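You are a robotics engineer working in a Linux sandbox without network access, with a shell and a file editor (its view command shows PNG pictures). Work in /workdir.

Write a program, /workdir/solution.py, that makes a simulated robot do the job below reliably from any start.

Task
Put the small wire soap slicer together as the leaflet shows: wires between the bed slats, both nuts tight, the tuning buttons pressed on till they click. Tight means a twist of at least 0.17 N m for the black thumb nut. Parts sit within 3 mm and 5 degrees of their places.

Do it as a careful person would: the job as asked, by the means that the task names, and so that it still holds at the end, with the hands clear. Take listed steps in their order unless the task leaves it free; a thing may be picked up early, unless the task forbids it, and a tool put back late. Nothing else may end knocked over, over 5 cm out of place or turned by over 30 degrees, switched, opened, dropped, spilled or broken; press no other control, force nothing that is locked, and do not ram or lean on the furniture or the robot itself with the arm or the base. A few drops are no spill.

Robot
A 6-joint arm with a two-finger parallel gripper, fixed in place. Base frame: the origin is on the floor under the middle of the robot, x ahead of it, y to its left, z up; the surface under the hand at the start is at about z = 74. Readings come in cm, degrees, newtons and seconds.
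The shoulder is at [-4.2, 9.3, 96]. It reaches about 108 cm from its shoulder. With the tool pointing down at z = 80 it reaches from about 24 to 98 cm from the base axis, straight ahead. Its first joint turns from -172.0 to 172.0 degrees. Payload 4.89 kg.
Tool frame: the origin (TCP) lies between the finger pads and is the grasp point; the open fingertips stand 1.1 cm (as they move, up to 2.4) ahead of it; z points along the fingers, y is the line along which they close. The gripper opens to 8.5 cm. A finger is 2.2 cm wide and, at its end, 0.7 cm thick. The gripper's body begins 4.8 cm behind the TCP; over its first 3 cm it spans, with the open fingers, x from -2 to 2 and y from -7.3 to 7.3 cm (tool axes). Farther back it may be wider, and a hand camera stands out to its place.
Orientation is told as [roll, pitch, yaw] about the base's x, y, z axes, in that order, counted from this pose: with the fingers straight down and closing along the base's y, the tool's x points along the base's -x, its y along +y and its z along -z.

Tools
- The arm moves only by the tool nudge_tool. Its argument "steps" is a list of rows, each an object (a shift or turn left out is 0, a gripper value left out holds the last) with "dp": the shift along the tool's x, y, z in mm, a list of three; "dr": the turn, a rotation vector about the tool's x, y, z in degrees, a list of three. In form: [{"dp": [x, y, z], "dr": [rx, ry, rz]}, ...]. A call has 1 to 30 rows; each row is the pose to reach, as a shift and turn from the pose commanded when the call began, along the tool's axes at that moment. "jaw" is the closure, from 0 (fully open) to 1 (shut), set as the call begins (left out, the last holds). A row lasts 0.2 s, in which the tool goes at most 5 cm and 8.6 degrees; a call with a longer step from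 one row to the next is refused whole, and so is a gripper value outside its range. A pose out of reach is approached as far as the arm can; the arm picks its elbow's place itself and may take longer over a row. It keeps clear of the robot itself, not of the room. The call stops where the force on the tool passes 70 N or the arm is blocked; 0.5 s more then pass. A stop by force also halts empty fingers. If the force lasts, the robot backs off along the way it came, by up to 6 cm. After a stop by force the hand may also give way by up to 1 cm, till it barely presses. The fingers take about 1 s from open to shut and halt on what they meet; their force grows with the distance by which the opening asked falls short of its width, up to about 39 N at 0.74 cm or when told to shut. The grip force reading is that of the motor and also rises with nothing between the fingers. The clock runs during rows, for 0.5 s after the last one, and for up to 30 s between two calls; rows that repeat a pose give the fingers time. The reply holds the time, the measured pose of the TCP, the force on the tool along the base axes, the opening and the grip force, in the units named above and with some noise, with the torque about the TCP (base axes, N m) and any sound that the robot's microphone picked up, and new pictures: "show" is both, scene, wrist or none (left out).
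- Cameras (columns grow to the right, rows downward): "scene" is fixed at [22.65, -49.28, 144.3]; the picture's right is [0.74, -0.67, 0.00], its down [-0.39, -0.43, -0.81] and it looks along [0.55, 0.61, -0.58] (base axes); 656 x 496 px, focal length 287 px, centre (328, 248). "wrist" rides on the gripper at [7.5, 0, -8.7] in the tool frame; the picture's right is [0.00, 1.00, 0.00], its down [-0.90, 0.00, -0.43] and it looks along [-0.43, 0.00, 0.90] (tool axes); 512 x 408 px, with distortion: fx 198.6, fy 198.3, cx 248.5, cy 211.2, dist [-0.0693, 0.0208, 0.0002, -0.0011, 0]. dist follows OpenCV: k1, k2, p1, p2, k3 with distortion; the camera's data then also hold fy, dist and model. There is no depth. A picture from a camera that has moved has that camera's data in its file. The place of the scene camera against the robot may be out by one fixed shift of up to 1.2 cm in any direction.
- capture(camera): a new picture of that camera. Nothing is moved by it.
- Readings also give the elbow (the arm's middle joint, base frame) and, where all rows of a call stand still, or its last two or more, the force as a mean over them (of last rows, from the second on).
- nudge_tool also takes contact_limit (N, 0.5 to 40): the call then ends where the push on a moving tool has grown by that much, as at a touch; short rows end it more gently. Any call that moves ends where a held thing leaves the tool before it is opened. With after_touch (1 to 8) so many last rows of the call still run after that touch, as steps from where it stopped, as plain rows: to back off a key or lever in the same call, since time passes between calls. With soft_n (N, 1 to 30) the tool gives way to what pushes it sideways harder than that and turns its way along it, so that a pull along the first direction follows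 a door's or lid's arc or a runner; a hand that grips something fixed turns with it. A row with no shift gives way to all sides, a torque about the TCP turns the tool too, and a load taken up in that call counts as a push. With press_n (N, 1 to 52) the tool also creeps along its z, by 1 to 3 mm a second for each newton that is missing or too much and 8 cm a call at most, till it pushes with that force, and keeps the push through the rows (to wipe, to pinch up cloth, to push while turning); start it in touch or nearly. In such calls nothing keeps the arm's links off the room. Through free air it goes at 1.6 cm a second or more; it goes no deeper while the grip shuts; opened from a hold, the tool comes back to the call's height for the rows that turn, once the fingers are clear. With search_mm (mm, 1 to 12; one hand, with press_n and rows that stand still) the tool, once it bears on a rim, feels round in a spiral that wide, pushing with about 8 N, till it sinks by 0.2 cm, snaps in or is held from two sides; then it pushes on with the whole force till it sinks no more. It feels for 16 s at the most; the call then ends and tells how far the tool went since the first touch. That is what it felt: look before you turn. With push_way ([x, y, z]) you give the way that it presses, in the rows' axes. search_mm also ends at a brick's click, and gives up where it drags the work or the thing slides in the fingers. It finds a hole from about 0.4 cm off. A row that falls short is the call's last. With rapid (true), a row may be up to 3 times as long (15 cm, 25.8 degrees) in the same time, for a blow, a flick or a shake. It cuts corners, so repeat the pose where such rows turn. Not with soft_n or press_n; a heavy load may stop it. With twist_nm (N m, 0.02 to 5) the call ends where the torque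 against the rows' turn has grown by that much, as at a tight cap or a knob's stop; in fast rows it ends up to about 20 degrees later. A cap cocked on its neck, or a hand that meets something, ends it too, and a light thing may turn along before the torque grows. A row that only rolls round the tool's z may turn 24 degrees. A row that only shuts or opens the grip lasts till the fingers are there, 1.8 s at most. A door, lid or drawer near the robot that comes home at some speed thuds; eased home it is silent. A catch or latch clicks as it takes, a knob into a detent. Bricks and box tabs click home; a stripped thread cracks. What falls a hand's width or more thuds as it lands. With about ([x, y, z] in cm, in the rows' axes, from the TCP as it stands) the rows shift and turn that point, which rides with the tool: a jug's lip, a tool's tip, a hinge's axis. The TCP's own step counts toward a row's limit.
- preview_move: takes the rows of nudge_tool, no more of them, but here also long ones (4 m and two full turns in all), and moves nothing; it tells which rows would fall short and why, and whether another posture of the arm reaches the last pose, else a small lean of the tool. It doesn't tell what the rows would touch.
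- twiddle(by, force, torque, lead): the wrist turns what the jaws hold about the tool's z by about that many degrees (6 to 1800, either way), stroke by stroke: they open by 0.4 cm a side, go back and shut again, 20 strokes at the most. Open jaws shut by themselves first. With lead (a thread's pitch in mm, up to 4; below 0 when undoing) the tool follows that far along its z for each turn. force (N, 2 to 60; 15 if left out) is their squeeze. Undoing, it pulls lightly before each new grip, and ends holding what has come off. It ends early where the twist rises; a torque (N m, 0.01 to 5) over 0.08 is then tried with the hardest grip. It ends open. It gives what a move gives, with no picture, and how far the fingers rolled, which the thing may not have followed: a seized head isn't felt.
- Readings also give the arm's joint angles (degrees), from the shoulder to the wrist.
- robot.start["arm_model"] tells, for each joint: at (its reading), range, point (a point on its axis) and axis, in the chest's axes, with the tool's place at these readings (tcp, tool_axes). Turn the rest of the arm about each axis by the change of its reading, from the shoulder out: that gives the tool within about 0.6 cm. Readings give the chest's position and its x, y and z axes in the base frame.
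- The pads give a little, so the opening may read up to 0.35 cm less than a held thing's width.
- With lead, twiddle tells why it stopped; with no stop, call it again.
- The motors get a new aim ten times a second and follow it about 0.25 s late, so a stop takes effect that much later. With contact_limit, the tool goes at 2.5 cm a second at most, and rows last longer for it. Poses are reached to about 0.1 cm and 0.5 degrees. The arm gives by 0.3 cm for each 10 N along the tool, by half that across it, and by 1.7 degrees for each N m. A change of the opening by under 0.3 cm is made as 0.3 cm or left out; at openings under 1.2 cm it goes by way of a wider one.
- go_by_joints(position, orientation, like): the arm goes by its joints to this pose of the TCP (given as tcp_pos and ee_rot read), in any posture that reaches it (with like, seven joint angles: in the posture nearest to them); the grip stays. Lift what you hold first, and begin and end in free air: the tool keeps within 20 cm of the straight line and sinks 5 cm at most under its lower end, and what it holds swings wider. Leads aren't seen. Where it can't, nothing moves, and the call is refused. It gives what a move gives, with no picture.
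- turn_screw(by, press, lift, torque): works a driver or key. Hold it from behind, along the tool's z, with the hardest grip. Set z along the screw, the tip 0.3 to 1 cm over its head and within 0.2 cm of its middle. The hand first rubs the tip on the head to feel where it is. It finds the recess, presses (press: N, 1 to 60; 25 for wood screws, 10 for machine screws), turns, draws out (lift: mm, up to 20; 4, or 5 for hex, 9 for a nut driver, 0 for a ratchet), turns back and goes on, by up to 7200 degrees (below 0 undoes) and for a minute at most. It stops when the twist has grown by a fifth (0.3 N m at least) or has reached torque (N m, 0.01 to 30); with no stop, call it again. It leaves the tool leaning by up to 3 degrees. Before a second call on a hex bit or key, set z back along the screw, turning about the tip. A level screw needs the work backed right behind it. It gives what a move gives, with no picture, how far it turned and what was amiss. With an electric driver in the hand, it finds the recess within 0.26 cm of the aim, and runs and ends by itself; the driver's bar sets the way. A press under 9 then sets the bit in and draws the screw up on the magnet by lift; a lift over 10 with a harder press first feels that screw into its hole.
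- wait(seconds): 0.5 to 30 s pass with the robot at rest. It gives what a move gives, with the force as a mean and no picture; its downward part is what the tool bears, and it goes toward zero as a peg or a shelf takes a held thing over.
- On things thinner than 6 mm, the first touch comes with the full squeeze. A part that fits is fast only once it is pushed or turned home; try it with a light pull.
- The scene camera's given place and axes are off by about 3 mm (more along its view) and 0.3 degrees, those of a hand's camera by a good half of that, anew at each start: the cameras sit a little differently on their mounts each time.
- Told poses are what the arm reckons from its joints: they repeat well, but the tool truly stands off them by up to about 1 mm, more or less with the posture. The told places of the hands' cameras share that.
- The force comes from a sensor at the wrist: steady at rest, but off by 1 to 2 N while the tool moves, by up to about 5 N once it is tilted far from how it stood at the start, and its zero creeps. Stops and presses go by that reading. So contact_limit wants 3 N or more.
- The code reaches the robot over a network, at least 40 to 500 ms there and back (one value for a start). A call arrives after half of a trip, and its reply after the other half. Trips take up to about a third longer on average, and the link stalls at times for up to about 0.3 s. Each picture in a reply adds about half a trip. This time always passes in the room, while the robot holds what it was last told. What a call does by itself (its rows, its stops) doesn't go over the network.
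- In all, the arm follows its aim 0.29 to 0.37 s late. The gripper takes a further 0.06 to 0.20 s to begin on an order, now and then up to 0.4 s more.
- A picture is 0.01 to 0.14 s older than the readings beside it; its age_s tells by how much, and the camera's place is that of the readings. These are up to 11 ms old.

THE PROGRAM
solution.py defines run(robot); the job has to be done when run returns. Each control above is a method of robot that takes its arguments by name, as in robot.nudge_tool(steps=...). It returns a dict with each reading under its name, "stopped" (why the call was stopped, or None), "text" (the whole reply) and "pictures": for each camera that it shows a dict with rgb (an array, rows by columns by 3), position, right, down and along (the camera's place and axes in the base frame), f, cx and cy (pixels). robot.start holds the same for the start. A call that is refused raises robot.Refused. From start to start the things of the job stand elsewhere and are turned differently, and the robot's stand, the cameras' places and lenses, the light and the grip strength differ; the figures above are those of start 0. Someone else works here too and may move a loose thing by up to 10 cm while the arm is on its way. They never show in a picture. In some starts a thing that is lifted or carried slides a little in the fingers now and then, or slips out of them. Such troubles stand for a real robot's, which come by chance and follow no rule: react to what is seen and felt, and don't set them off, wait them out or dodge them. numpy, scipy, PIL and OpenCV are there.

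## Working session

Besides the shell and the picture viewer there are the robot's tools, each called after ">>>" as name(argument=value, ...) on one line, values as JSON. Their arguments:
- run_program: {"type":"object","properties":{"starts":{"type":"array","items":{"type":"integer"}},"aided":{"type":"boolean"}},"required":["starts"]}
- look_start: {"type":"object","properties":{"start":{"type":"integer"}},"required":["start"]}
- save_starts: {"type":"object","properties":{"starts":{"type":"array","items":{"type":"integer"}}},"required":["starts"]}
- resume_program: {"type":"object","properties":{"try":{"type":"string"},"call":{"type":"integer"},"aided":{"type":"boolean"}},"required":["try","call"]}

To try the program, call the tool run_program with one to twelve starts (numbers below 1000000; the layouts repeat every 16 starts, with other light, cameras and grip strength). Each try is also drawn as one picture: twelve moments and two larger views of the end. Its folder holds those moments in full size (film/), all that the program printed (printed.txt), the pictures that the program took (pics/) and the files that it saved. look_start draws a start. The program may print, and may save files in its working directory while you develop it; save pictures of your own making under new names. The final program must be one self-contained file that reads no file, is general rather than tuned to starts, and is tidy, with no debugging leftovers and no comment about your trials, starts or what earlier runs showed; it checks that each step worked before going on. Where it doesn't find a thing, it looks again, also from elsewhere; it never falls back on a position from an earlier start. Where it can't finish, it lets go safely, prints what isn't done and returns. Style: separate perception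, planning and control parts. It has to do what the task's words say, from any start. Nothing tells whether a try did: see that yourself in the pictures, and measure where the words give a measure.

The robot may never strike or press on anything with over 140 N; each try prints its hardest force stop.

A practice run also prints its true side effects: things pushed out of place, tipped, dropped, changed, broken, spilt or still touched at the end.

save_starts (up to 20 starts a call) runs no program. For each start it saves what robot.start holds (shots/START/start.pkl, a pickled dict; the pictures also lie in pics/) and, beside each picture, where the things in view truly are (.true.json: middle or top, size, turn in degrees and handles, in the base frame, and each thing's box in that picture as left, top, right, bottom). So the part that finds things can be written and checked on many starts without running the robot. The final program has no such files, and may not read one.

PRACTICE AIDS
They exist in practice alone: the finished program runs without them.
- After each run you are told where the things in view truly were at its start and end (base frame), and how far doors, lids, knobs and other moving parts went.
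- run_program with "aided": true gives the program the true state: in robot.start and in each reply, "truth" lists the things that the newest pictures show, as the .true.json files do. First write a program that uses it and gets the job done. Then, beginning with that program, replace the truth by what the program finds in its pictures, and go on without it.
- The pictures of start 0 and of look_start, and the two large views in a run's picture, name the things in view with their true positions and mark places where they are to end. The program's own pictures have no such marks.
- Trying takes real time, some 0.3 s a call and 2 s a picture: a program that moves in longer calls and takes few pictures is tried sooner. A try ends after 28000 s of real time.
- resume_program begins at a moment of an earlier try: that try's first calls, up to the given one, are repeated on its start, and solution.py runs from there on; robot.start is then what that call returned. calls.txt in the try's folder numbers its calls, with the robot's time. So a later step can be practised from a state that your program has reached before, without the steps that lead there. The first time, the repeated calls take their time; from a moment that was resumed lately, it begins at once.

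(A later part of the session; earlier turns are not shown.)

View /workdir/pics/m_scene0.png

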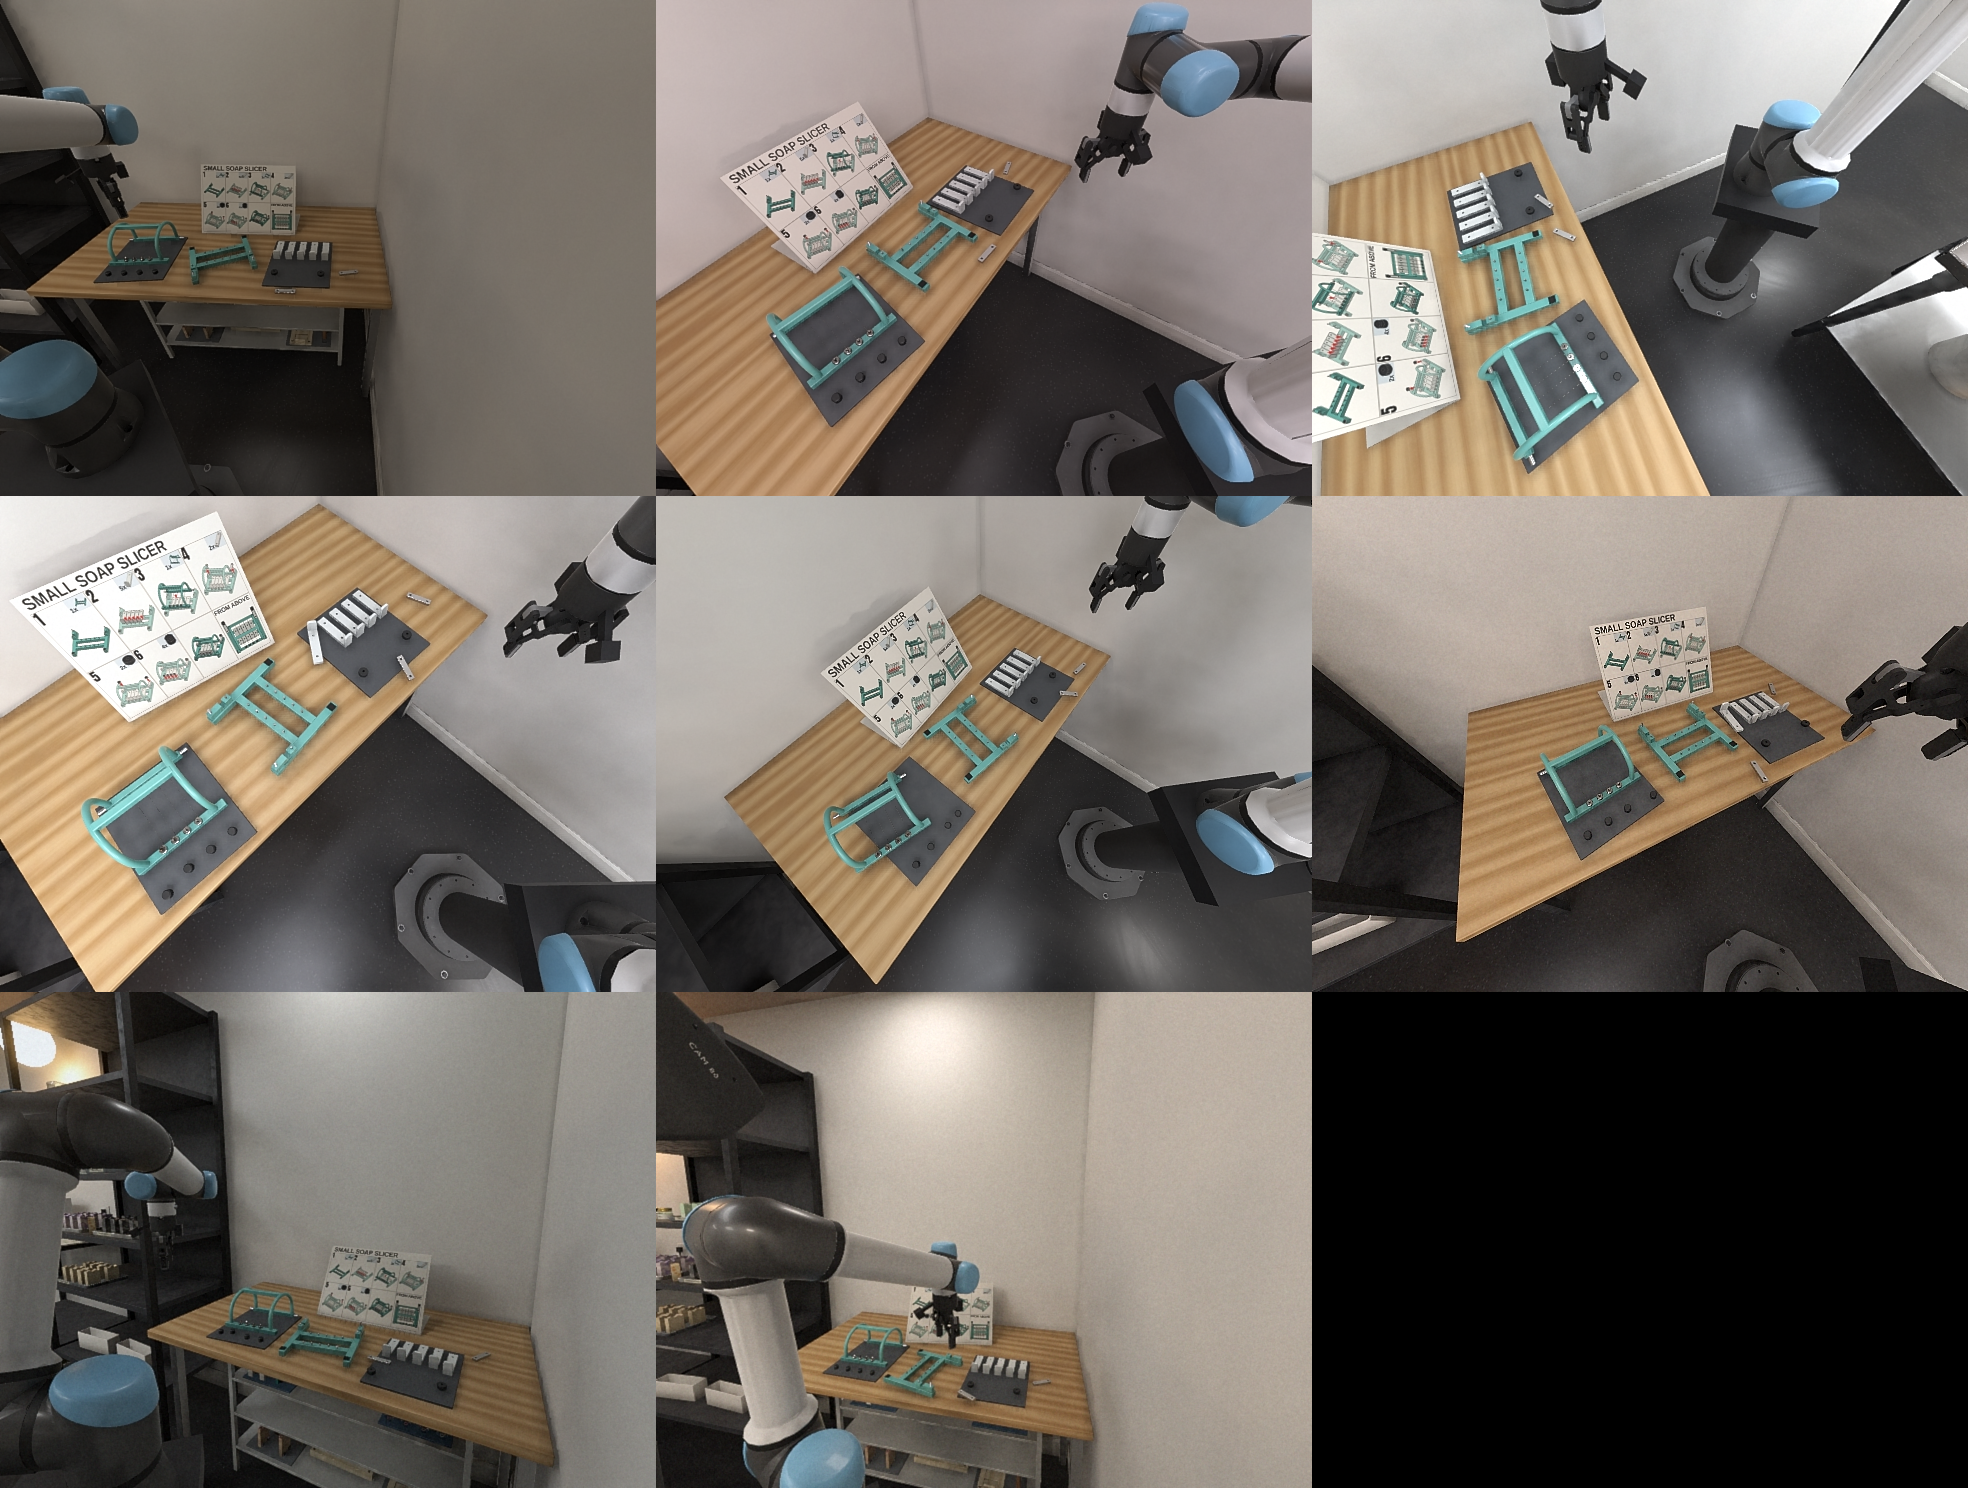

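View /workdir/pics/m_scene1.png

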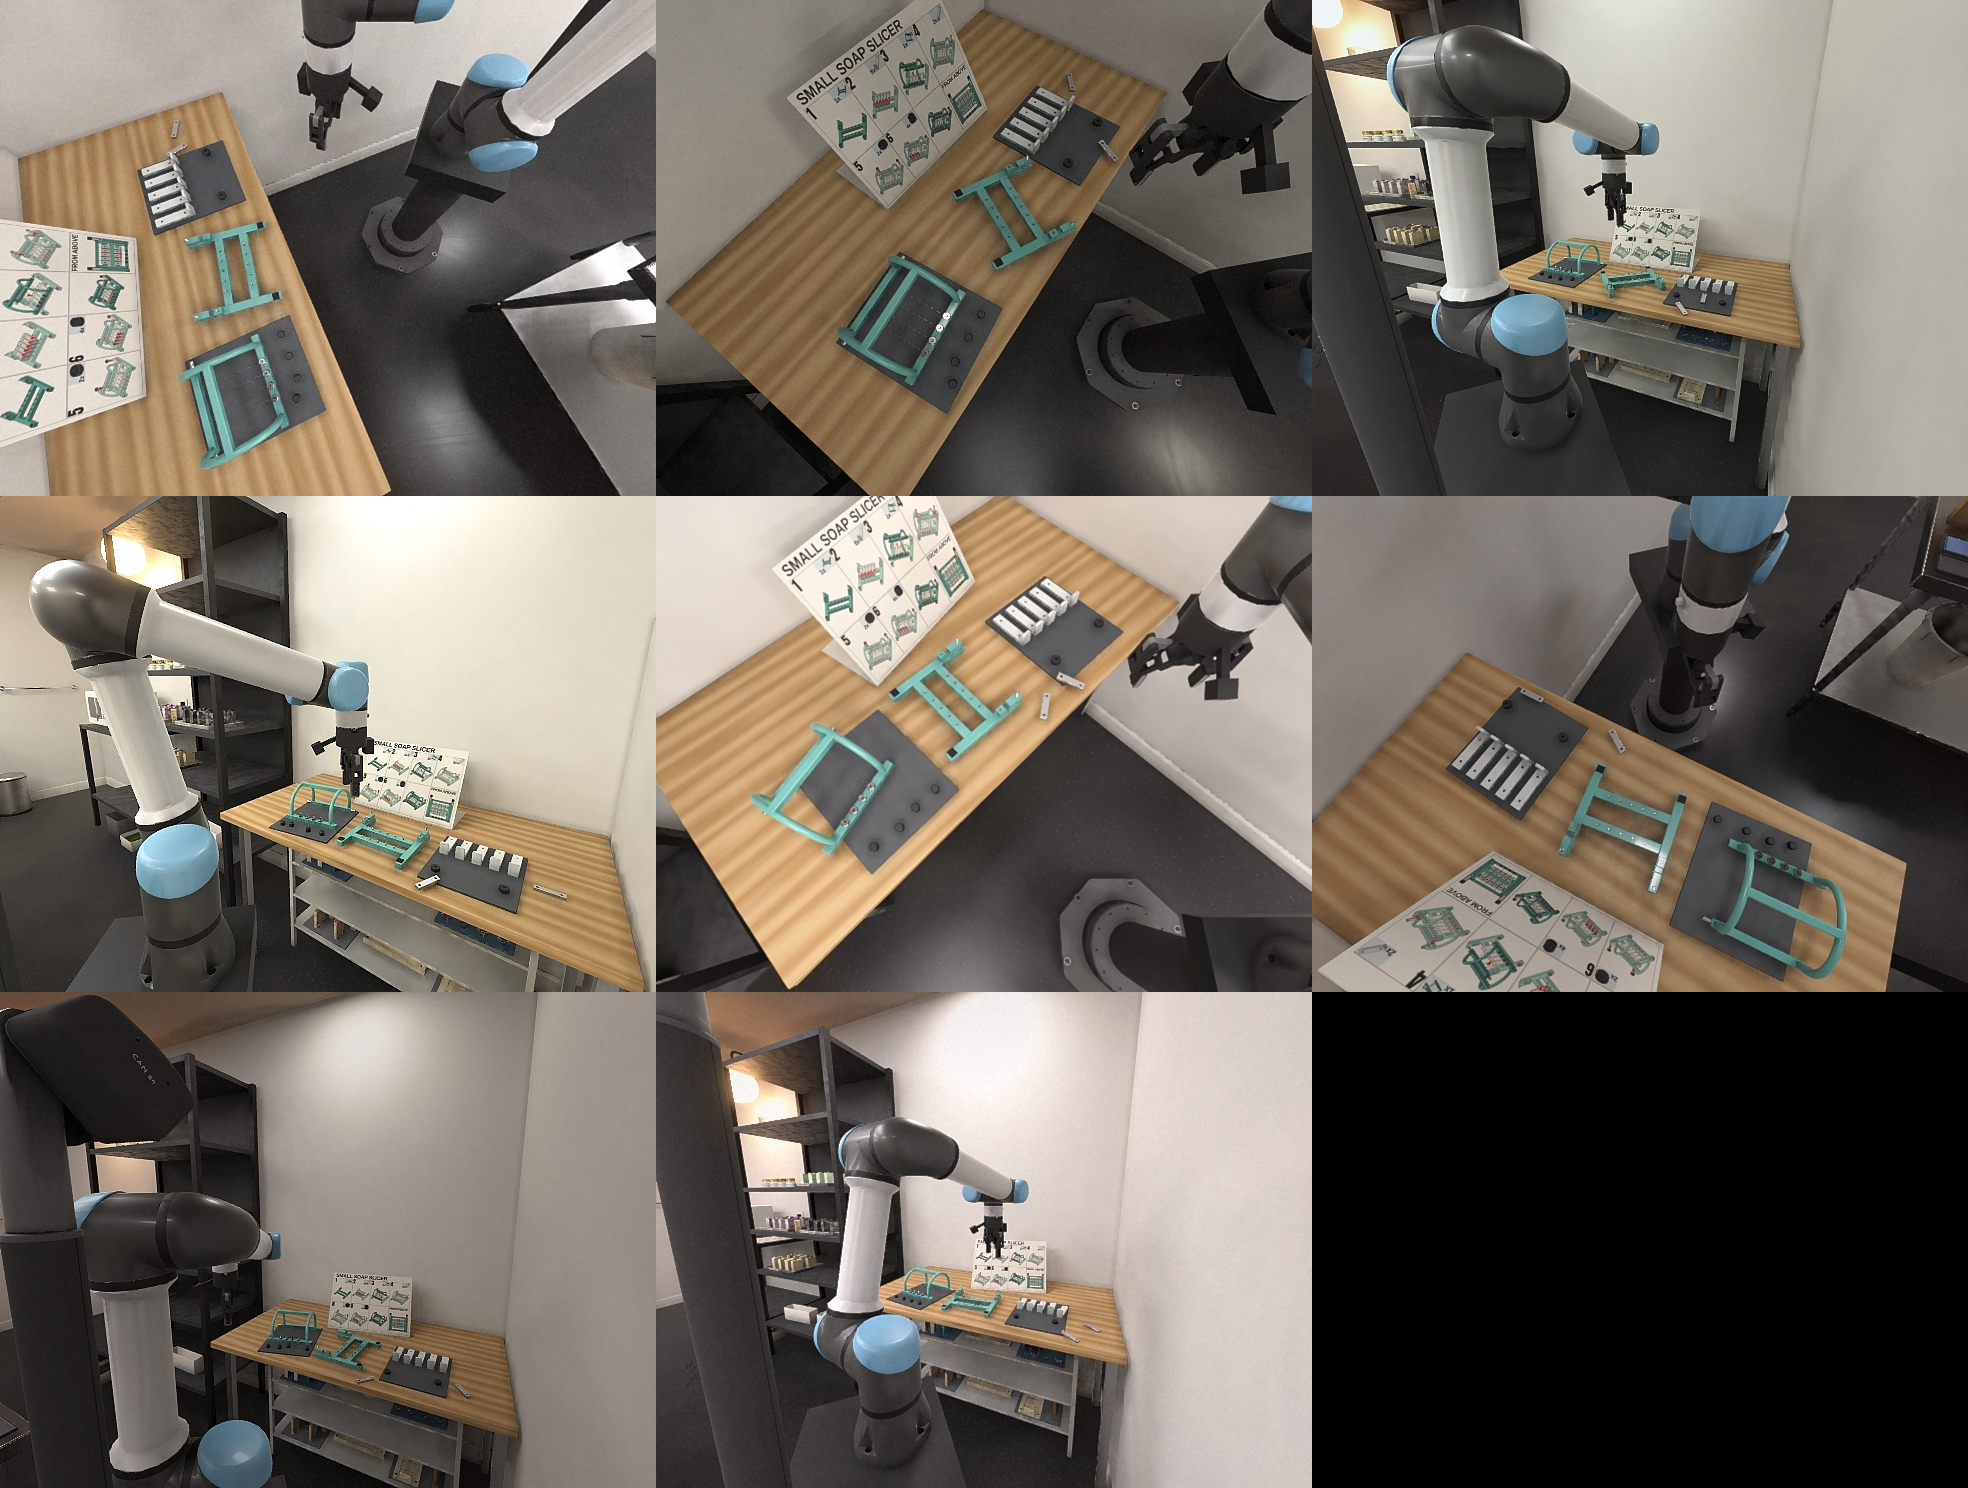

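```bash
mkdir -p /workdir/dev && cd /workdir && cat > dev/base.py <<'EOF'
import math, pickle, json
import numpy as np
import cv2
from scipy.spatial.transform import Rotation as Rot
DOWN = np.diag([-1.0, 1.0, -1.0])
def rz(a): return Rot.from_euler('z', a, degrees=True).as_matrix()
def ry(a): return Rot.from_euler('y', a, degrees=True).as_matrix()
def rx(a): return Rot.from_euler('x', a, degrees=True).as_matrix()
def rot_of(rpy): return Rot.from_euler('xyz', rpy, degrees=True).as_matrix() @ DOWN
def tool(yaw, pitch=0): return rz(yaw) @ ry(pitch) @ DOWN
CAM = np.array([7.5, 0, -8.7])
class Arm:
    def __init__(s, robot):
        s.r = robot; s.last = robot.start; s.n = 0; s.log=[]
    @property
    def p(s): return np.array(s.last['tcp_pos'], float)
    @property
    def R(s): return rot_of(s.last['ee_rot'])
    def move(s, p, R=None, step=4.0, turn=8.0, **kw):
        p = np.array(p, float)
        while True:
            p0, R0 = s.p, s.R
            R1 = R0 if R is None else R
            dp = R0.T @ (p - p0); dr = Rot.from_matrix(R0.T @ R1).as_rotvec(degrees=True)
            n = max(1, math.ceil(np.linalg.norm(dp) / step), math.ceil(np.linalg.norm(dr) / turn))
            m = min(n, 29)
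            rows = [{'dp': (dp * 10 * k / n).tolist(), 'dr': (dr * k / n).tolist()} for k in range(1, m + 1)]
            rows.append(rows[-1])
            s.last = s.r.nudge_tool(steps=rows, **kw)
            if m == n or s.last['stopped']: break
        if s.last['stopped']: print('stopped', s.last['stopped'])
        return s.last
    def snap(s, name, cam='wrist'):
        r = s.r.capture(camera=cam)
        pic = r['pictures'][cam]
        pickle.dump({k: v for k, v in r.items()}, open(f'{name}.pkl', 'wb'))
        cv2.imwrite(f'{name}.png', pic['rgb'][..., ::-1])
        return pic
    def look(s, name, target, yaw, elev, dist):
        """camera looks at target, heading yaw, elev degrees below the horizontal"""
        R = tool(yaw, elev - 64.6)
        along = R @ np.array([-0.429, 0, 0.903])
        p = np.array(target) - along * dist - R @ CAM
        s.move(p, R)
        print(name, np.round(p,1), s.last['tcp_pos'], s.last['ee_rot'])
        return s.snap(name)
EOF
python3 - <<'EOF'
import json,numpy as np
c=json.load(open('/workdir/start0/pics/000_scene.json'))
for u,v in [(202,233),(296,233),(201,165),(296,166)]:
    d=np.array(c['along'])+np.array(c['right'])*(u-c['cx'])/c['f']+np.array(c['down'])*(v-c['cy'])/c['f']
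    p=np.array(c['position']); print([ (p+d*(z-p[2])/d[2]).round(1) for z in (74,95,100,105)])
EOF
cat dev/base.py > solution.py; cat >> solution.py <<'EOF'
def run(robot):
    a = Arm(robot)
    print(list(robot.start.keys()))
    a.move([40,40,110], tool(45))
    print(a.last['text'])
    L = np.array([71,62,88.])
    a.look('leaf0', L, 45, 30, 34)
    print(a.last['text'])
    r=robot.capture(camera='scene'); print(r['text'], list(r.keys()))
EOF
```

```text
[array([54. , 71.5, 74. ]), array([44.6, 35.4, 95. ]), array([ 42.4,  26.8, 100. ]), array([ 40.2,  18.2, 105. ])]
[array([85.9, 42.7, 74. ]), array([67. , 15.3, 95. ]), array([ 62.5,   8.7, 100. ]), array([ 58. ,   2.2, 105. ])]
[array([ 89.9, 160.8,  74. ]), array([69.8, 98. , 95. ]), array([ 65. ,  83.1, 100. ]), array([ 60.3,  68.1, 105. ])]
[array([139. , 113.7,  74. ]), array([104.3,  65. ,  95. ]), array([ 96. ,  53.5, 100. ]), array([ 87.7,  41.9, 105. ])]
```

>>> run_program(starts=[0], aided=true)

```text
start 0: the program ran to its end; ended at 5 s after 4 calls; force stops 0; side effects: none; picture: runs/003_start0/film.png
truly, at the start (base frame, cm): slicer frame middle [52.0, 44.7, 76.8], turned 162.0 degrees; four wire arm middle [32.3, 69.2, 81.0], turned -38.0 degrees; bed slat middle [71.7, 34.0, 76.7], turned -45.0 degrees; bed slat middle [75.0, 30.7, 76.7], turned -45.0 degrees; bed slat middle [78.3, 27.4, 76.7], turned -45.0 degrees; bed slat middle [81.6, 24.1, 76.7], turned -45.0 degrees; bed slat middle [85.0, 20.8, 76.7], turned -45.0 degrees; bearing strap middle [82.8, 5.7, 74.4], turned -122.0 degrees; bearing strap middle [59.7, 13.2, 74.4], turned -135.0 degrees; tuning button middle [17.0, 63.1, 75.5], turned -38.0 degrees; tuning button middle [21.3, 59.7, 75.5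], turned -38.0 degrees; tuning button middle [25.6, 56.3, 75.5], turned -38.0 degrees; tuning button middle [29.9, 52.9, 75.5], turned -38.0 degrees; black thumb nut middle [61.9, 23.1, 75.5], turned -45.0 degrees; black thumb nut middle [74.0, 11.0, 75.5], turned -45.0 degrees; slicer arm board middle [29.9, 66.2, 74.4], turned -38.0 degrees
truly, at the end (base frame, cm): slicer frame middle [52.0, 44.7, 76.8], turned 162.0 degrees; four wire arm middle [32.3, 69.2, 81.0], turned -38.0 degrees; bed slat middle [71.7, 34.0, 76.7], turned -45.0 degrees; bed slat middle [75.0, 30.7, 76.7], turned -45.0 degrees; bed slat middle [78.3, 27.4, 76.7], turned -45.0 degrees; bed slat middle [81.6, 24.1, 76.7], turned -45.0 degrees; bed slat middle [85.0, 20.8, 76.7], turned -45.0 degrees; bearing strap middle [82.8, 5.7, 74.4], turned -122.0 degrees; bearing strap middle [59.7, 13.2, 74.4], turned -135.0 degrees; tuning button middle [17.0, 63.1, 75.5], turned -38.0 degrees; tuning button middle [21.3, 59.7, 75.5], turned -38.0 degrees; tuning button middle [25.6, 56.3, 75.5], turned -38.0 degrees; tuning button middle [29.9, 52.9, 75.5], turned -38.0 degrees; black thumb nut middle [61.9, 23.1, 75.5], turned -45.0 degrees; black thumb nut middle [74.0, 11.0, 75.5], turned -45.0 degrees; soap slicer leaflet middle [75.6, 61.4, 87.3], turned -45.0 degrees
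['stopped', 'text', 't', 'tcp_pos', 'ee_rot', 'ft_force', 'wrist_torque', 'width', 'grasp_force', 'joint angles', 'elbow', 'chest position', 'chest axes', 'truth', 'pictures', 'arm_model']
t: 2.1
tcp_pos: [40.07, 40.02, 109.98]
ee_rot: [0.1, 0.0, 45.1]
ft_force: [0.1, 0.1, -0.6]
wrist_torque: [-0.02, 0.03, -0.01]
width: 8.51
grasp_force: 0.0
joint angles: [34.8, 2.5, 0.0, 93.8, 96.3, 89.9, -10.3]
elbow: [7.12, 1.6, 138.51]
joints allow a turn about the tool's z of: [180.0, -160.0]
chest position: [0.0, -0.0, 95.98]
chest axes: [[1.0, 0.0, 0.0], [0.0, 1.0, 0.0], [0.0, 0.0, 1.0]]
leaf0 [ 58.   49.  102.1] [57.95, 48.95, 102.1] [-0.3, -34.4, 45.2]
t: 4.3
tcp_pos: [57.95, 48.95, 102.1]
ee_rot: [-0.3, -34.4, 45.2]
ft_force: [0.2, -0.3, 0.7]
wrist_torque: [0.04, 0.03, -0.04]
width: 8.51
grasp_force: 0.1
joint angles: [29.5, 19.0, 0.0, 101.0, 153.6, 81.5, -13.0]
elbow: [17.7, 7.38, 136.19]
joints allow a turn about the tool's z of: [180.0, -160.0]
chest position: [0.0, -0.0, 95.98]
chest axes: [[1.0, 0.0, 0.0], [0.0, 1.0, 0.0], [0.0, 0.0, 1.0]]
taken ['stopped', 'text', 'taken', 'truth', 'pictures']
```

```bash
cd /workdir; ls -R runs/003_start0 | head -40; cat runs/003_start0/calls.txt; python3 -c "
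import cv2
im=cv2.imread('runs/003_start0/leaf0.png'); cv2.imwrite('pics/t.png',cv2.resize(im,None,fx=2.5,fy=2.5,interpolation=cv2.INTER_CUBIC))"
```

```text
runs/003_start0:
calls.txt
film
film.png
leaf0.pkl
leaf0.png
pics
printed.txt
solution.py

runs/003_start0/film:
00_0s.png
01_0s.png
02_0s.png
03_5s.png
04_5s.png
05_5s.png
06_5s.png
07_5s.png
08_5s.png
09_5s.png
10_5s.png
11_5s.png

runs/003_start0/pics:
000_scene.json
000_scene.png
000_wrist.json
000_wrist.png
003_wrist.json
003_wrist.png
004_scene.json
004_scene.png
1 2.1 s nudge_tool
2 4.3 s nudge_tool
3 4.4 s capture
4 4.5 s capture
```

View /workdir/pics/t.png

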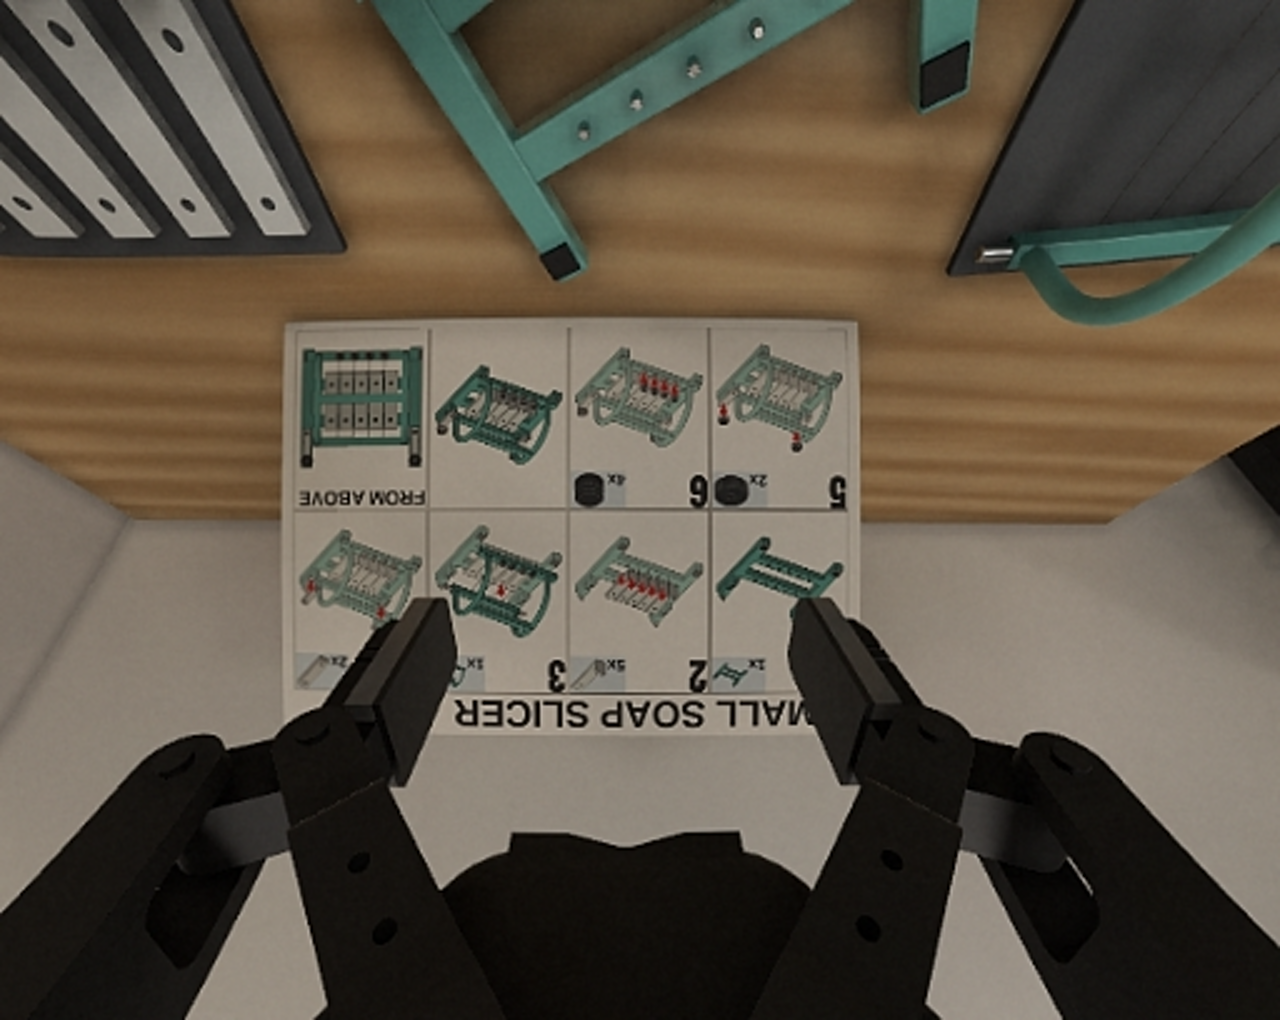

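View /workdir/runs/003_start0/film.png

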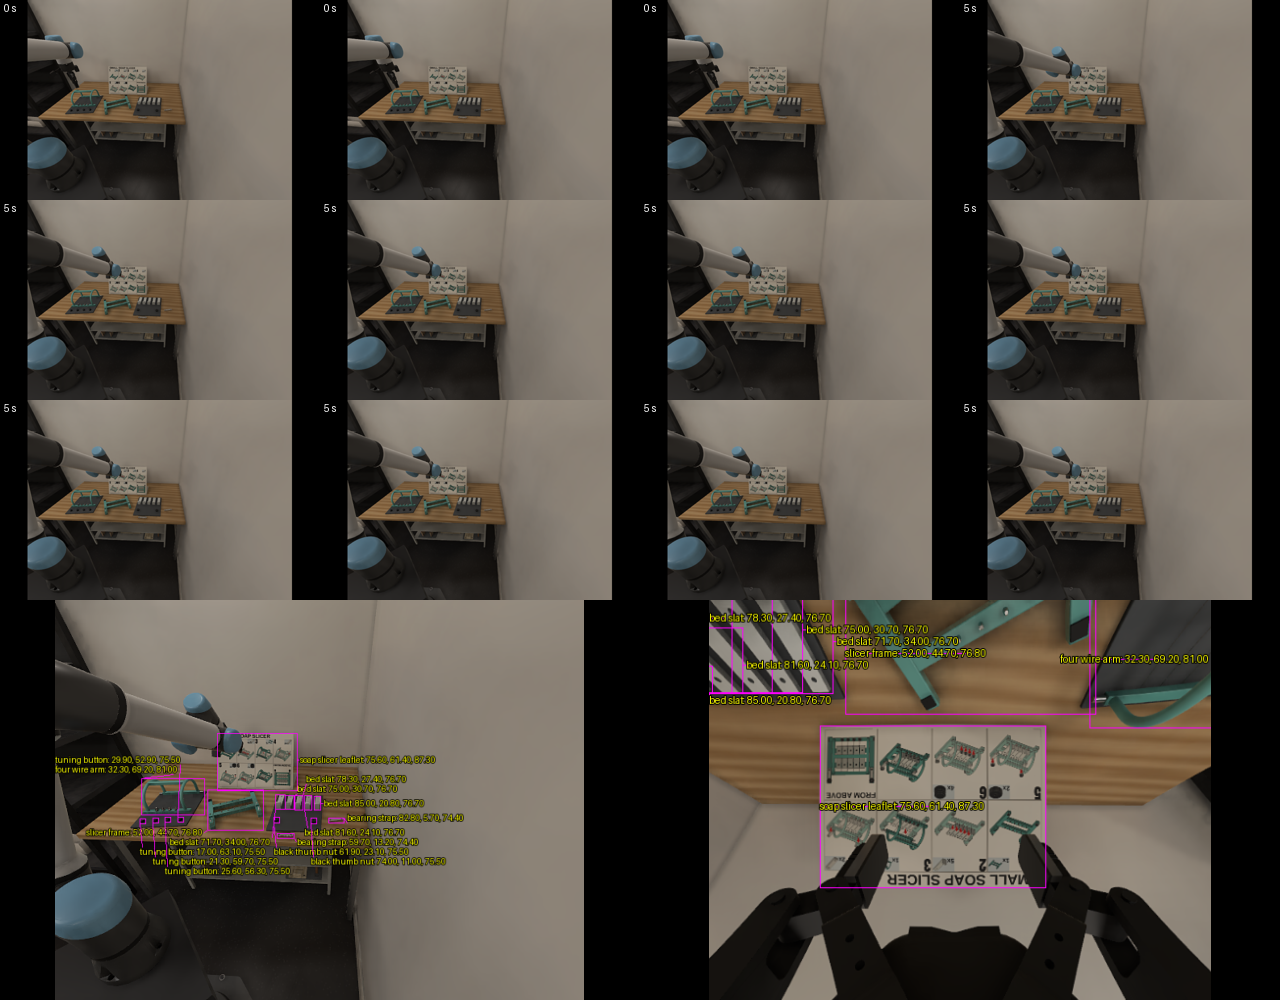

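```bash
cd /workdir; python3 - <<'EOF'
import pickle,numpy as np
r=pickle.load(open('runs/003_start0/leaf0.pkl','rb'))
print(r['truth'] if not isinstance(r['truth'],list) else [t for t in r['truth'] if 'leaf' in t['name'] or 'arm' in t['name']])
print({k:v for k,v in r['pictures']['wrist'].items() if k!='rgb'})
EOF
cat dev/base.py > solution.py; cat >> solution.py <<'EOF'
def run(robot):
    a = Arm(robot)
    a.move([40,40,110], tool(45))
    L = np.array([75.6,61.4,87.3]); f=np.array([.707,.707,0]); l=np.array([-.707,.707,0])
    up = f*0.34+np.array([0,0,.94])
    L = L - f*1.0
    for j,h in enumerate((4.5,-6.5)):
        for i,w in enumerate((15,5,-5,-15)):
            a.look(f'leaf{j}{i}', L+l*w+up*h, 45, 30, 17)
    a.move([45,40,110], tool(45))
EOF
```

```text
[{'name': 'four wire arm', 'centre': [32.3, 69.2, 81.0], 'size': [22.6, 18.0, 12.4], 'yaw': -38.0, 'tilt': 0, 'foot_top_z': [74.8, 87.2]}, {'name': 'soap slicer leaflet', 'centre': [75.6, 61.4, 87.3], 'size': [42.0, 19.3, 26.5], 'yaw': -45.0, 'tilt': 0, 'foot_top_z': [74.0, 100.5]}]
{'position': array([ 50.16,  41.12, 105.14]), 'right': array([-0.7071,  0.7071, -0.0027]), 'down': array([0.3525, 0.3558, 0.8655]), 'along': array([ 0.613 ,  0.6111, -0.5008]), 'f': 198.6, 'cx': 248.5, 'cy': 211.2, 'fy': 198.3, 'dist': array([-0.0693,  0.0208,  0.0002, -0.0011,  0.    ]), 'model': 'radial', 'age_s': 0.045}
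```

```bash
cd /workdir; cat dev/base.py > solution.py; cat >> solution.py <<'EOF'
def run(robot):
    a = Arm(robot)
    a.move([40,40,110], tool(45))
    L = np.array([75.6,61.4,87.3]); f=np.array([.707,.707,0]); l=np.array([-.707,.707,0])
    up = f*0.34+np.array([0,0,.94])
    L = L - f*4.8
    for j,h in enumerate((4.5,-6.5)):
        for i,w in enumerate((15,5,-5,-15)):
            a.look(f'leaf{j}{i}', L+l*w+up*(h+2), 45, 32, 17)
    a.move([45,40,110], tool(45))
EOF
```

```text
(no output)
```

>>> run_program(starts=[0])

```text
start 0: the program ran to its end; ended at 22 s after 18 calls; force stops 0; side effects: none; picture: runs/004_start0/film.png
truly, at the start (base frame, cm): slicer frame middle [52.0, 44.7, 76.8], turned 162.0 degrees; four wire arm middle [32.3, 69.2, 81.0], turned -38.0 degrees; bed slat middle [71.7, 34.0, 76.7], turned -45.0 degrees; bed slat middle [75.0, 30.7, 76.7], turned -45.0 degrees; bed slat middle [78.3, 27.4, 76.7], turned -45.0 degrees; bed slat middle [81.6, 24.1, 76.7], turned -45.0 degrees; bed slat middle [85.0, 20.8, 76.7], turned -45.0 degrees; bearing strap middle [82.8, 5.7, 74.4], turned -122.0 degrees; bearing strap middle [59.7, 13.2, 74.4], turned -135.0 degrees; tuning button middle [17.0, 63.1, 75.5], turned -38.0 degrees; tuning button middle [21.3, 59.7, 75.5], turned -38.0 degrees; tuning button middle [25.6, 56.3, 75.5], turned -38.0 degrees; tuning button middle [29.9, 52.9, 75.5], turned -38.0 degrees; black thumb nut middle [61.9, 23.1, 75.5], turned -45.0 degrees; black thumb nut middle [74.0, 11.0, 75.5], turned -45.0 degrees; slicer arm board middle [29.9, 66.2, 74.4], turned -38.0 degrees
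truly, at the end (base frame, cm): slicer frame middle [52.0, 44.7, 76.8], turned 162.0 degrees; four wire arm middle [32.3, 69.2, 81.0], turned -38.0 degrees; bed slat middle [71.7, 34.0, 76.7], turned -45.0 degrees; bed slat middle [75.0, 30.7, 76.7], turned -45.0 degrees; bed slat middle [78.3, 27.4, 76.7], turned -45.0 degrees; bed slat middle [81.6, 24.1, 76.7], turned -45.0 degrees; bed slat middle [85.0, 20.8, 76.7], turned -45.0 degrees; bearing strap middle [82.8, 5.7, 74.4], turned -122.0 degrees; bearing strap middle [59.7, 13.2, 74.4], turned -135.0 degrees; tuning button middle [17.0, 63.1, 75.5], turned -38.0 degrees; tuning button middle [21.3, 59.7, 75.5], turned -38.0 degrees; tuning button middle [25.6, 56.3, 75.5], turned -38.0 degrees; tuning button middle [29.9, 52.9, 75.5], turned -38.0 degrees; black thumb nut middle [61.9, 23.1, 75.5], turned -45.0 degrees; black thumb nut middle [74.0, 11.0, 75.5], turned -45.0 degrees
leaf00 [60.8 67.8 99.1] [60.55, 67.8, 99.05] [-0.1, -32.4, 45.4]
leaf01 [67.8 60.7 99.1] [67.91, 60.66, 99.14] [-0.1, -32.8, 45.0]
leaf02 [74.9 53.6 99.1] [74.86, 53.66, 99.12] [0.0, -32.8, 44.9]
leaf03 [82.  46.6 99.1] [81.95, 46.57, 99.1] [0.0, -32.3, 45.0]
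leaf10 [58.1 65.1 88.8] [58.07, 65.18, 88.83] [0.0, -32.8, 45.0]
leaf11 [65.2 58.  88.8] [65.22, 57.96, 88.77] [0.0, -32.3, 45.0]
leaf12 [72.2 51.  88.8] [72.21, 51.02, 88.86] [0.0, -32.9, 45.0]
leaf13 [79.3 43.9 88.8] [79.36, 43.94, 88.73] [-0.1, -32.4, 45.1]
```

```bash
cd /workdir; cat > dev/mont.py <<'EOF'
import sys,cv2,numpy as np
def mont(files,out,cols=2,scale=2,crop=None,rot=False,gain=1.0):
    ims=[]
    for f in files:
        im=cv2.imread(f) if isinstance(f,str) else f
        if crop: im=im[crop[1]:crop[3],crop[0]:crop[2]]
        if rot: im=im[::-1,::-1]
        im=np.clip(im.astype(float)*gain,0,255).astype(np.uint8)
        ims.append(cv2.resize(im,None,fx=scale,fy=scale,interpolation=cv2.INTER_CUBIC))
    h=max(i.shape[0] for i in ims); w=max(i.shape[1] for i in ims); rows=-(-len(ims)//cols)
    M=np.zeros((h*rows,w*cols,3),np.uint8)
    for i,im in enumerate(ims): M[(i//cols)*h:(i//cols)*h+im.shape[0],(i%cols)*w:(i%cols)*w+im.shape[1]]=im
    cv2.imwrite(out,M)
EOF
python3 -c "
import sys; sys.path.insert(0,'dev')
from mont import *
mont([f'runs/004_start0/leaf0{i}.png' for i in range(4)],'pics/a.png',2,3.6,(160,90,340,290),True,1.5)
mont([f'runs/004_start0/leaf1{i}.png' for i in range(4)],'pics/b.png',2,3.6,(160,90,340,290),True,1.5)
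"
```

```text
(no output)
```

View /workdir/pics/a.png

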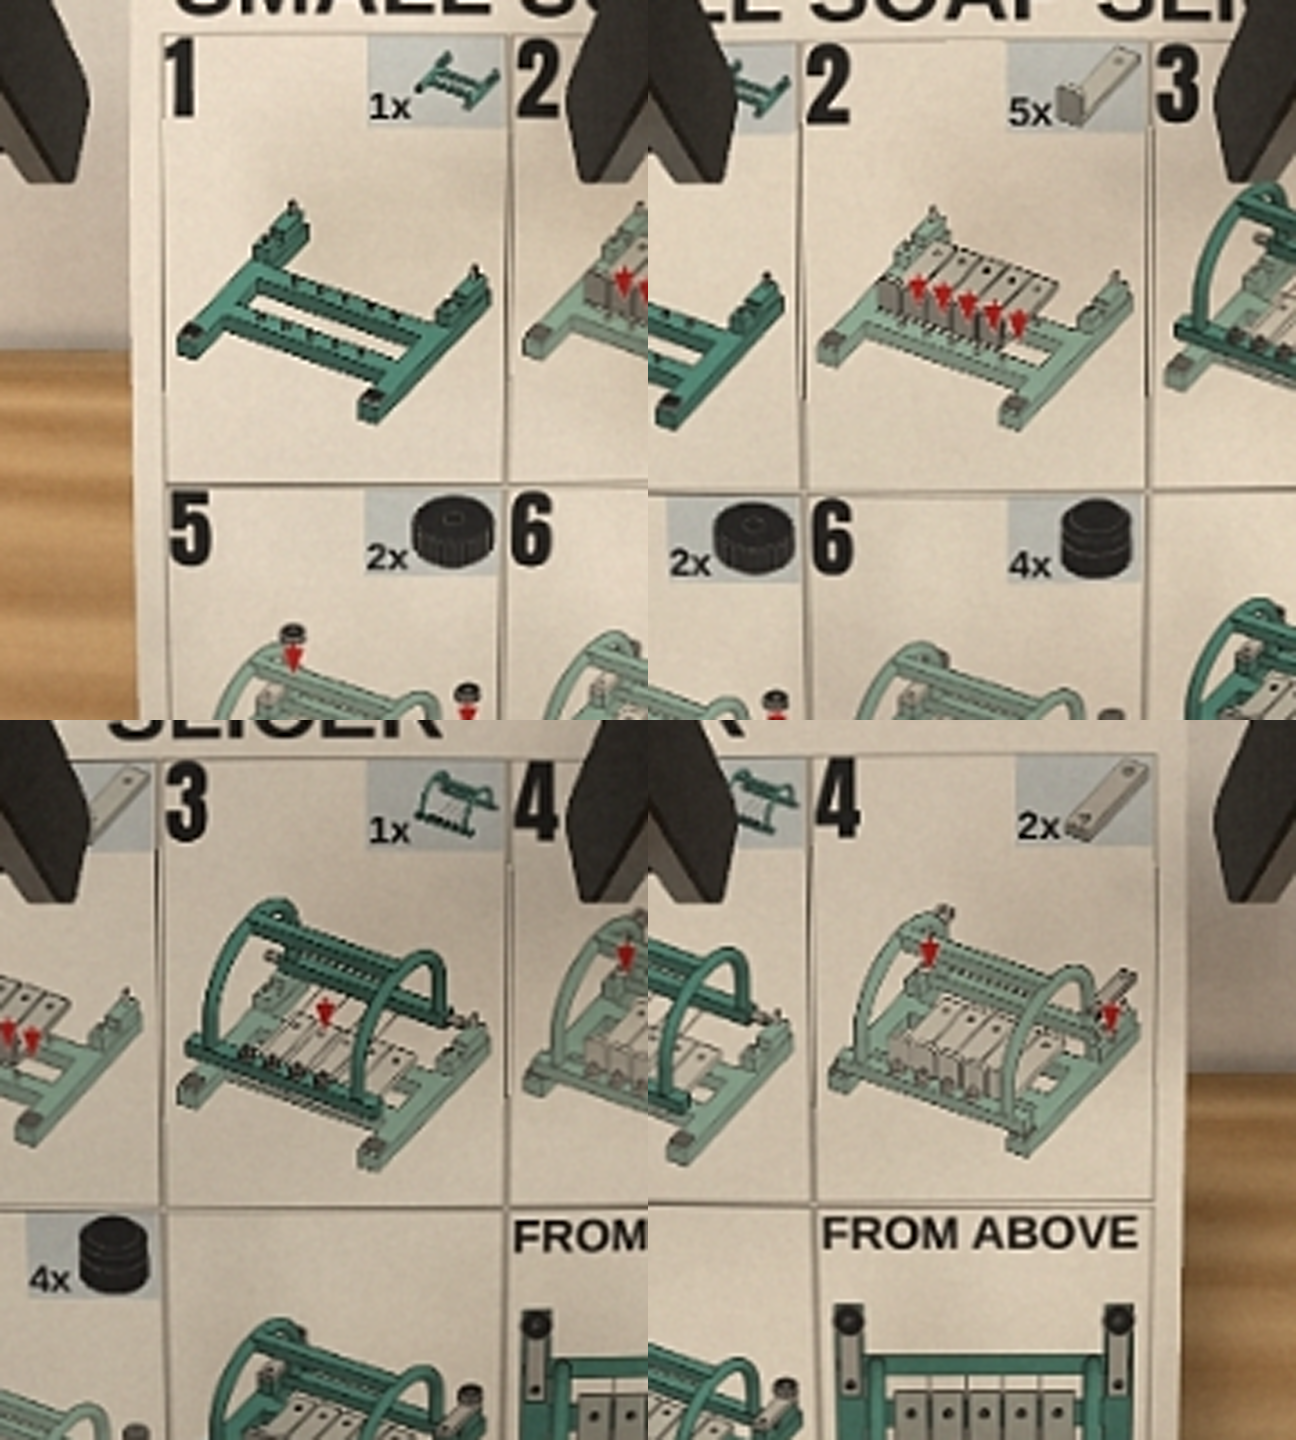

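View /workdir/pics/b.png

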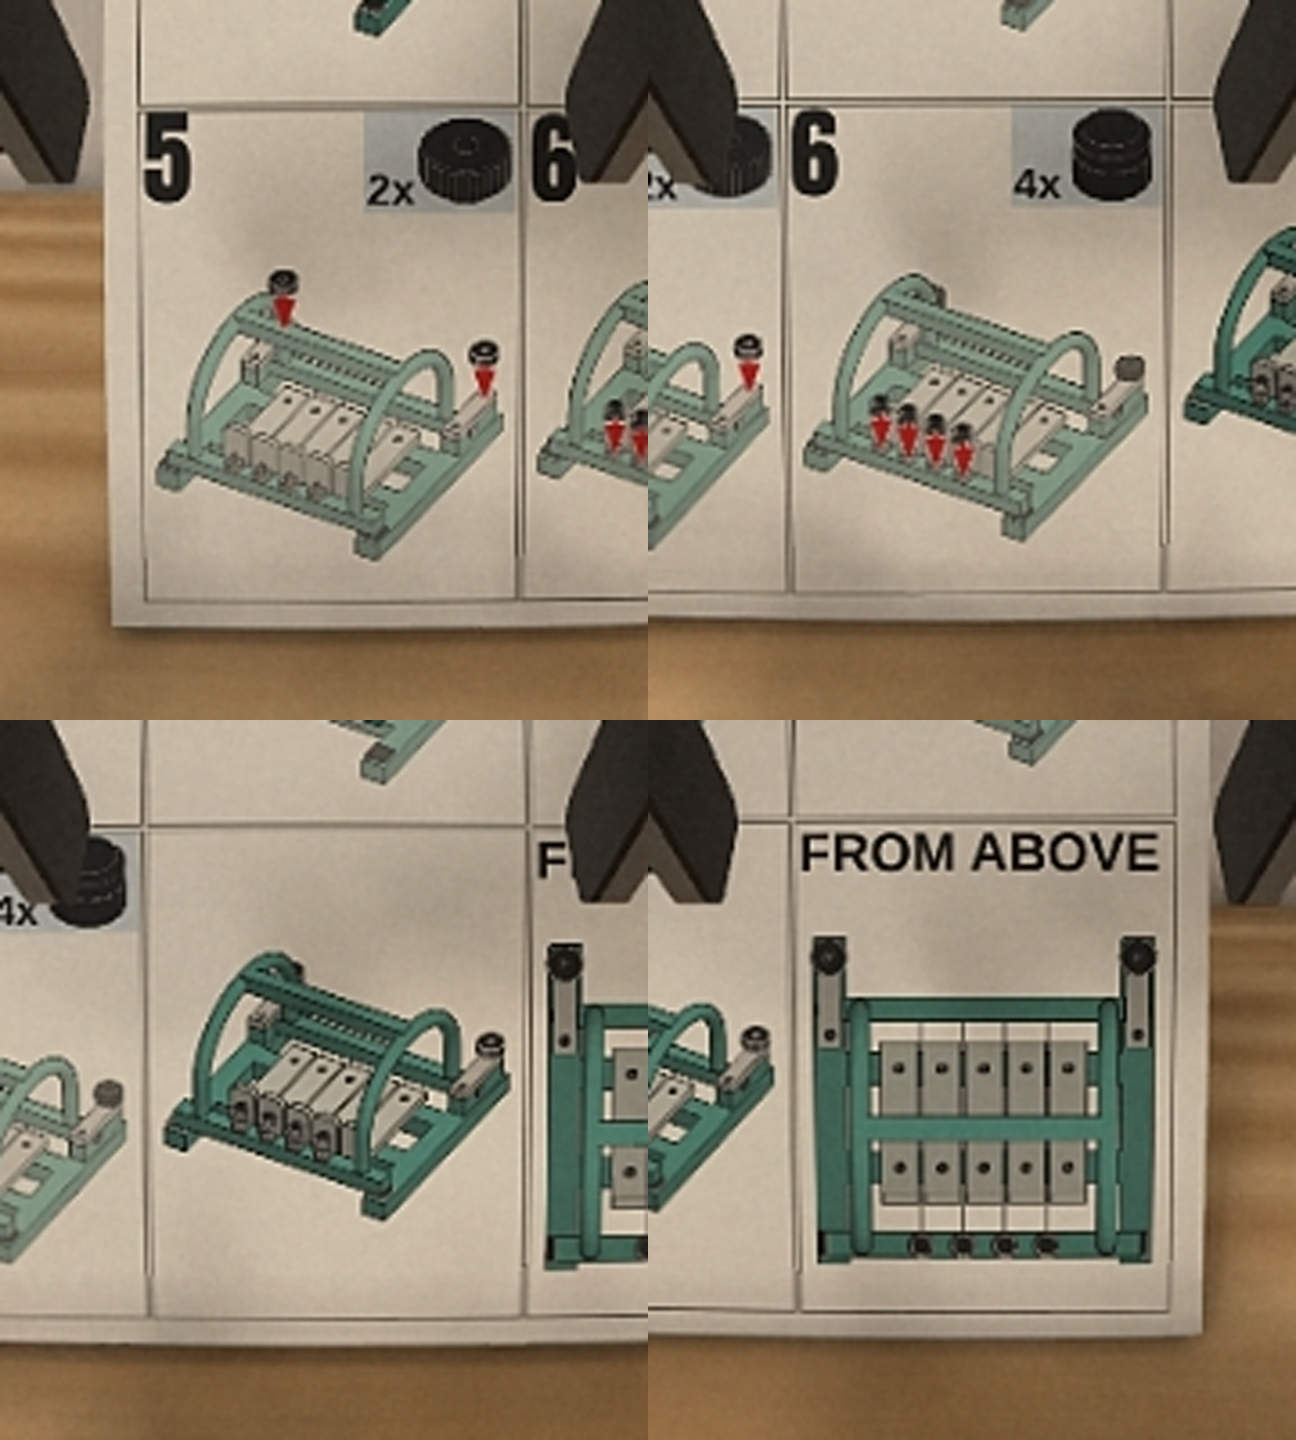

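```bash
cd /workdir; cat dev/base.py > solution.py; cat >> solution.py <<'EOF'
def run(robot):
    a = Arm(robot)
    T = {}
    for t in robot.start['truth']: T.setdefault(t['name'], []).append(t)
    def W(t, p): return np.array([*t['centre'][:2], 74.0]) + rz(t['yaw']) @ np.array(p, float)
    def lk(name, target, yaw, elev, dist):
        R = tool(yaw, elev - 64.6)
        along = R @ np.array([-0.429, 0, 0.903])
        p = np.array(target) - along * dist - R @ CAM
        q = a.p.copy(); q[2] = max(q[2], 94); a.move(q)
        q = p.copy(); q[2] = max(q[2], 94)
        a.move(q, tool(45 + ((yaw-45)+180) % 360 / 2 - 90) ) if abs(((yaw - a.last['ee_rot'][2])+180)%360-180) > 100 else None
        a.move(q, R)
        a.look(name, target, yaw, elev, dist)
    F = T['slicer frame'][0]; A = T['four wire arm'][0]
    a.move([40,40,105], tool(45))
    y = F['yaw'] + 90
    lk('f_top', W(F, [0,-2,2]), y, 80, 26)
    lk('f_pinsL', W(F, [-4,-1,2]), y, 65, 17)
    lk('f_pinsR', W(F, [4,-1,2]), y, 65, 17)
    lk('f_blkR_top', W(F, [10,7,5]), y, 75, 14)
    lk('f_blkL_top', W(F, [-10,7,5]), y, 75, 14)
    lk('f_blkR_in', W(F, [10,7,4]), y-80, 45, 15.5)
    lk('f_blkL_in', W(F, [-10,7,4]), y+80, 45, 15.5)
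    lk('f_pad', W(F, [10,-9,2]), y, 60, 15.5)
    y = A['yaw'] + 90
    lk('a_top', W(A, [0,-1,2]), y, 80, 30)
    lk('a_front', W(A, [0,-8,3]), y, 40, 18)
    lk('a_side', W(A, [10,0,5]), y+70, 45, 24)
    lk('a_tuner', W(A, [0,-8,3]), y, 55, 15.5)
    b = T['tuning button'][1]
    lk('button', W(b, [0,0,2]), y, 50, 14)
    s = T['bed slat'][1]; y = s['yaw'] + 90
    lk('s_top', W(s, [0,0,2]), y, 70, 16.5)
    lk('s_side', W(T['bed slat'][0], [0,0,2]), y-70, 50, 17)
    n = T['black thumb nut'][0]
    lk('nut', W(n, [0,0,2]), y, 60, 14)
    for i, s in enumerate(T['bearing strap']):
        lk(f'strap{i}', W(s, [0,0,1]), 30, 70, 15)
EOF
```

```text
(no output)
```

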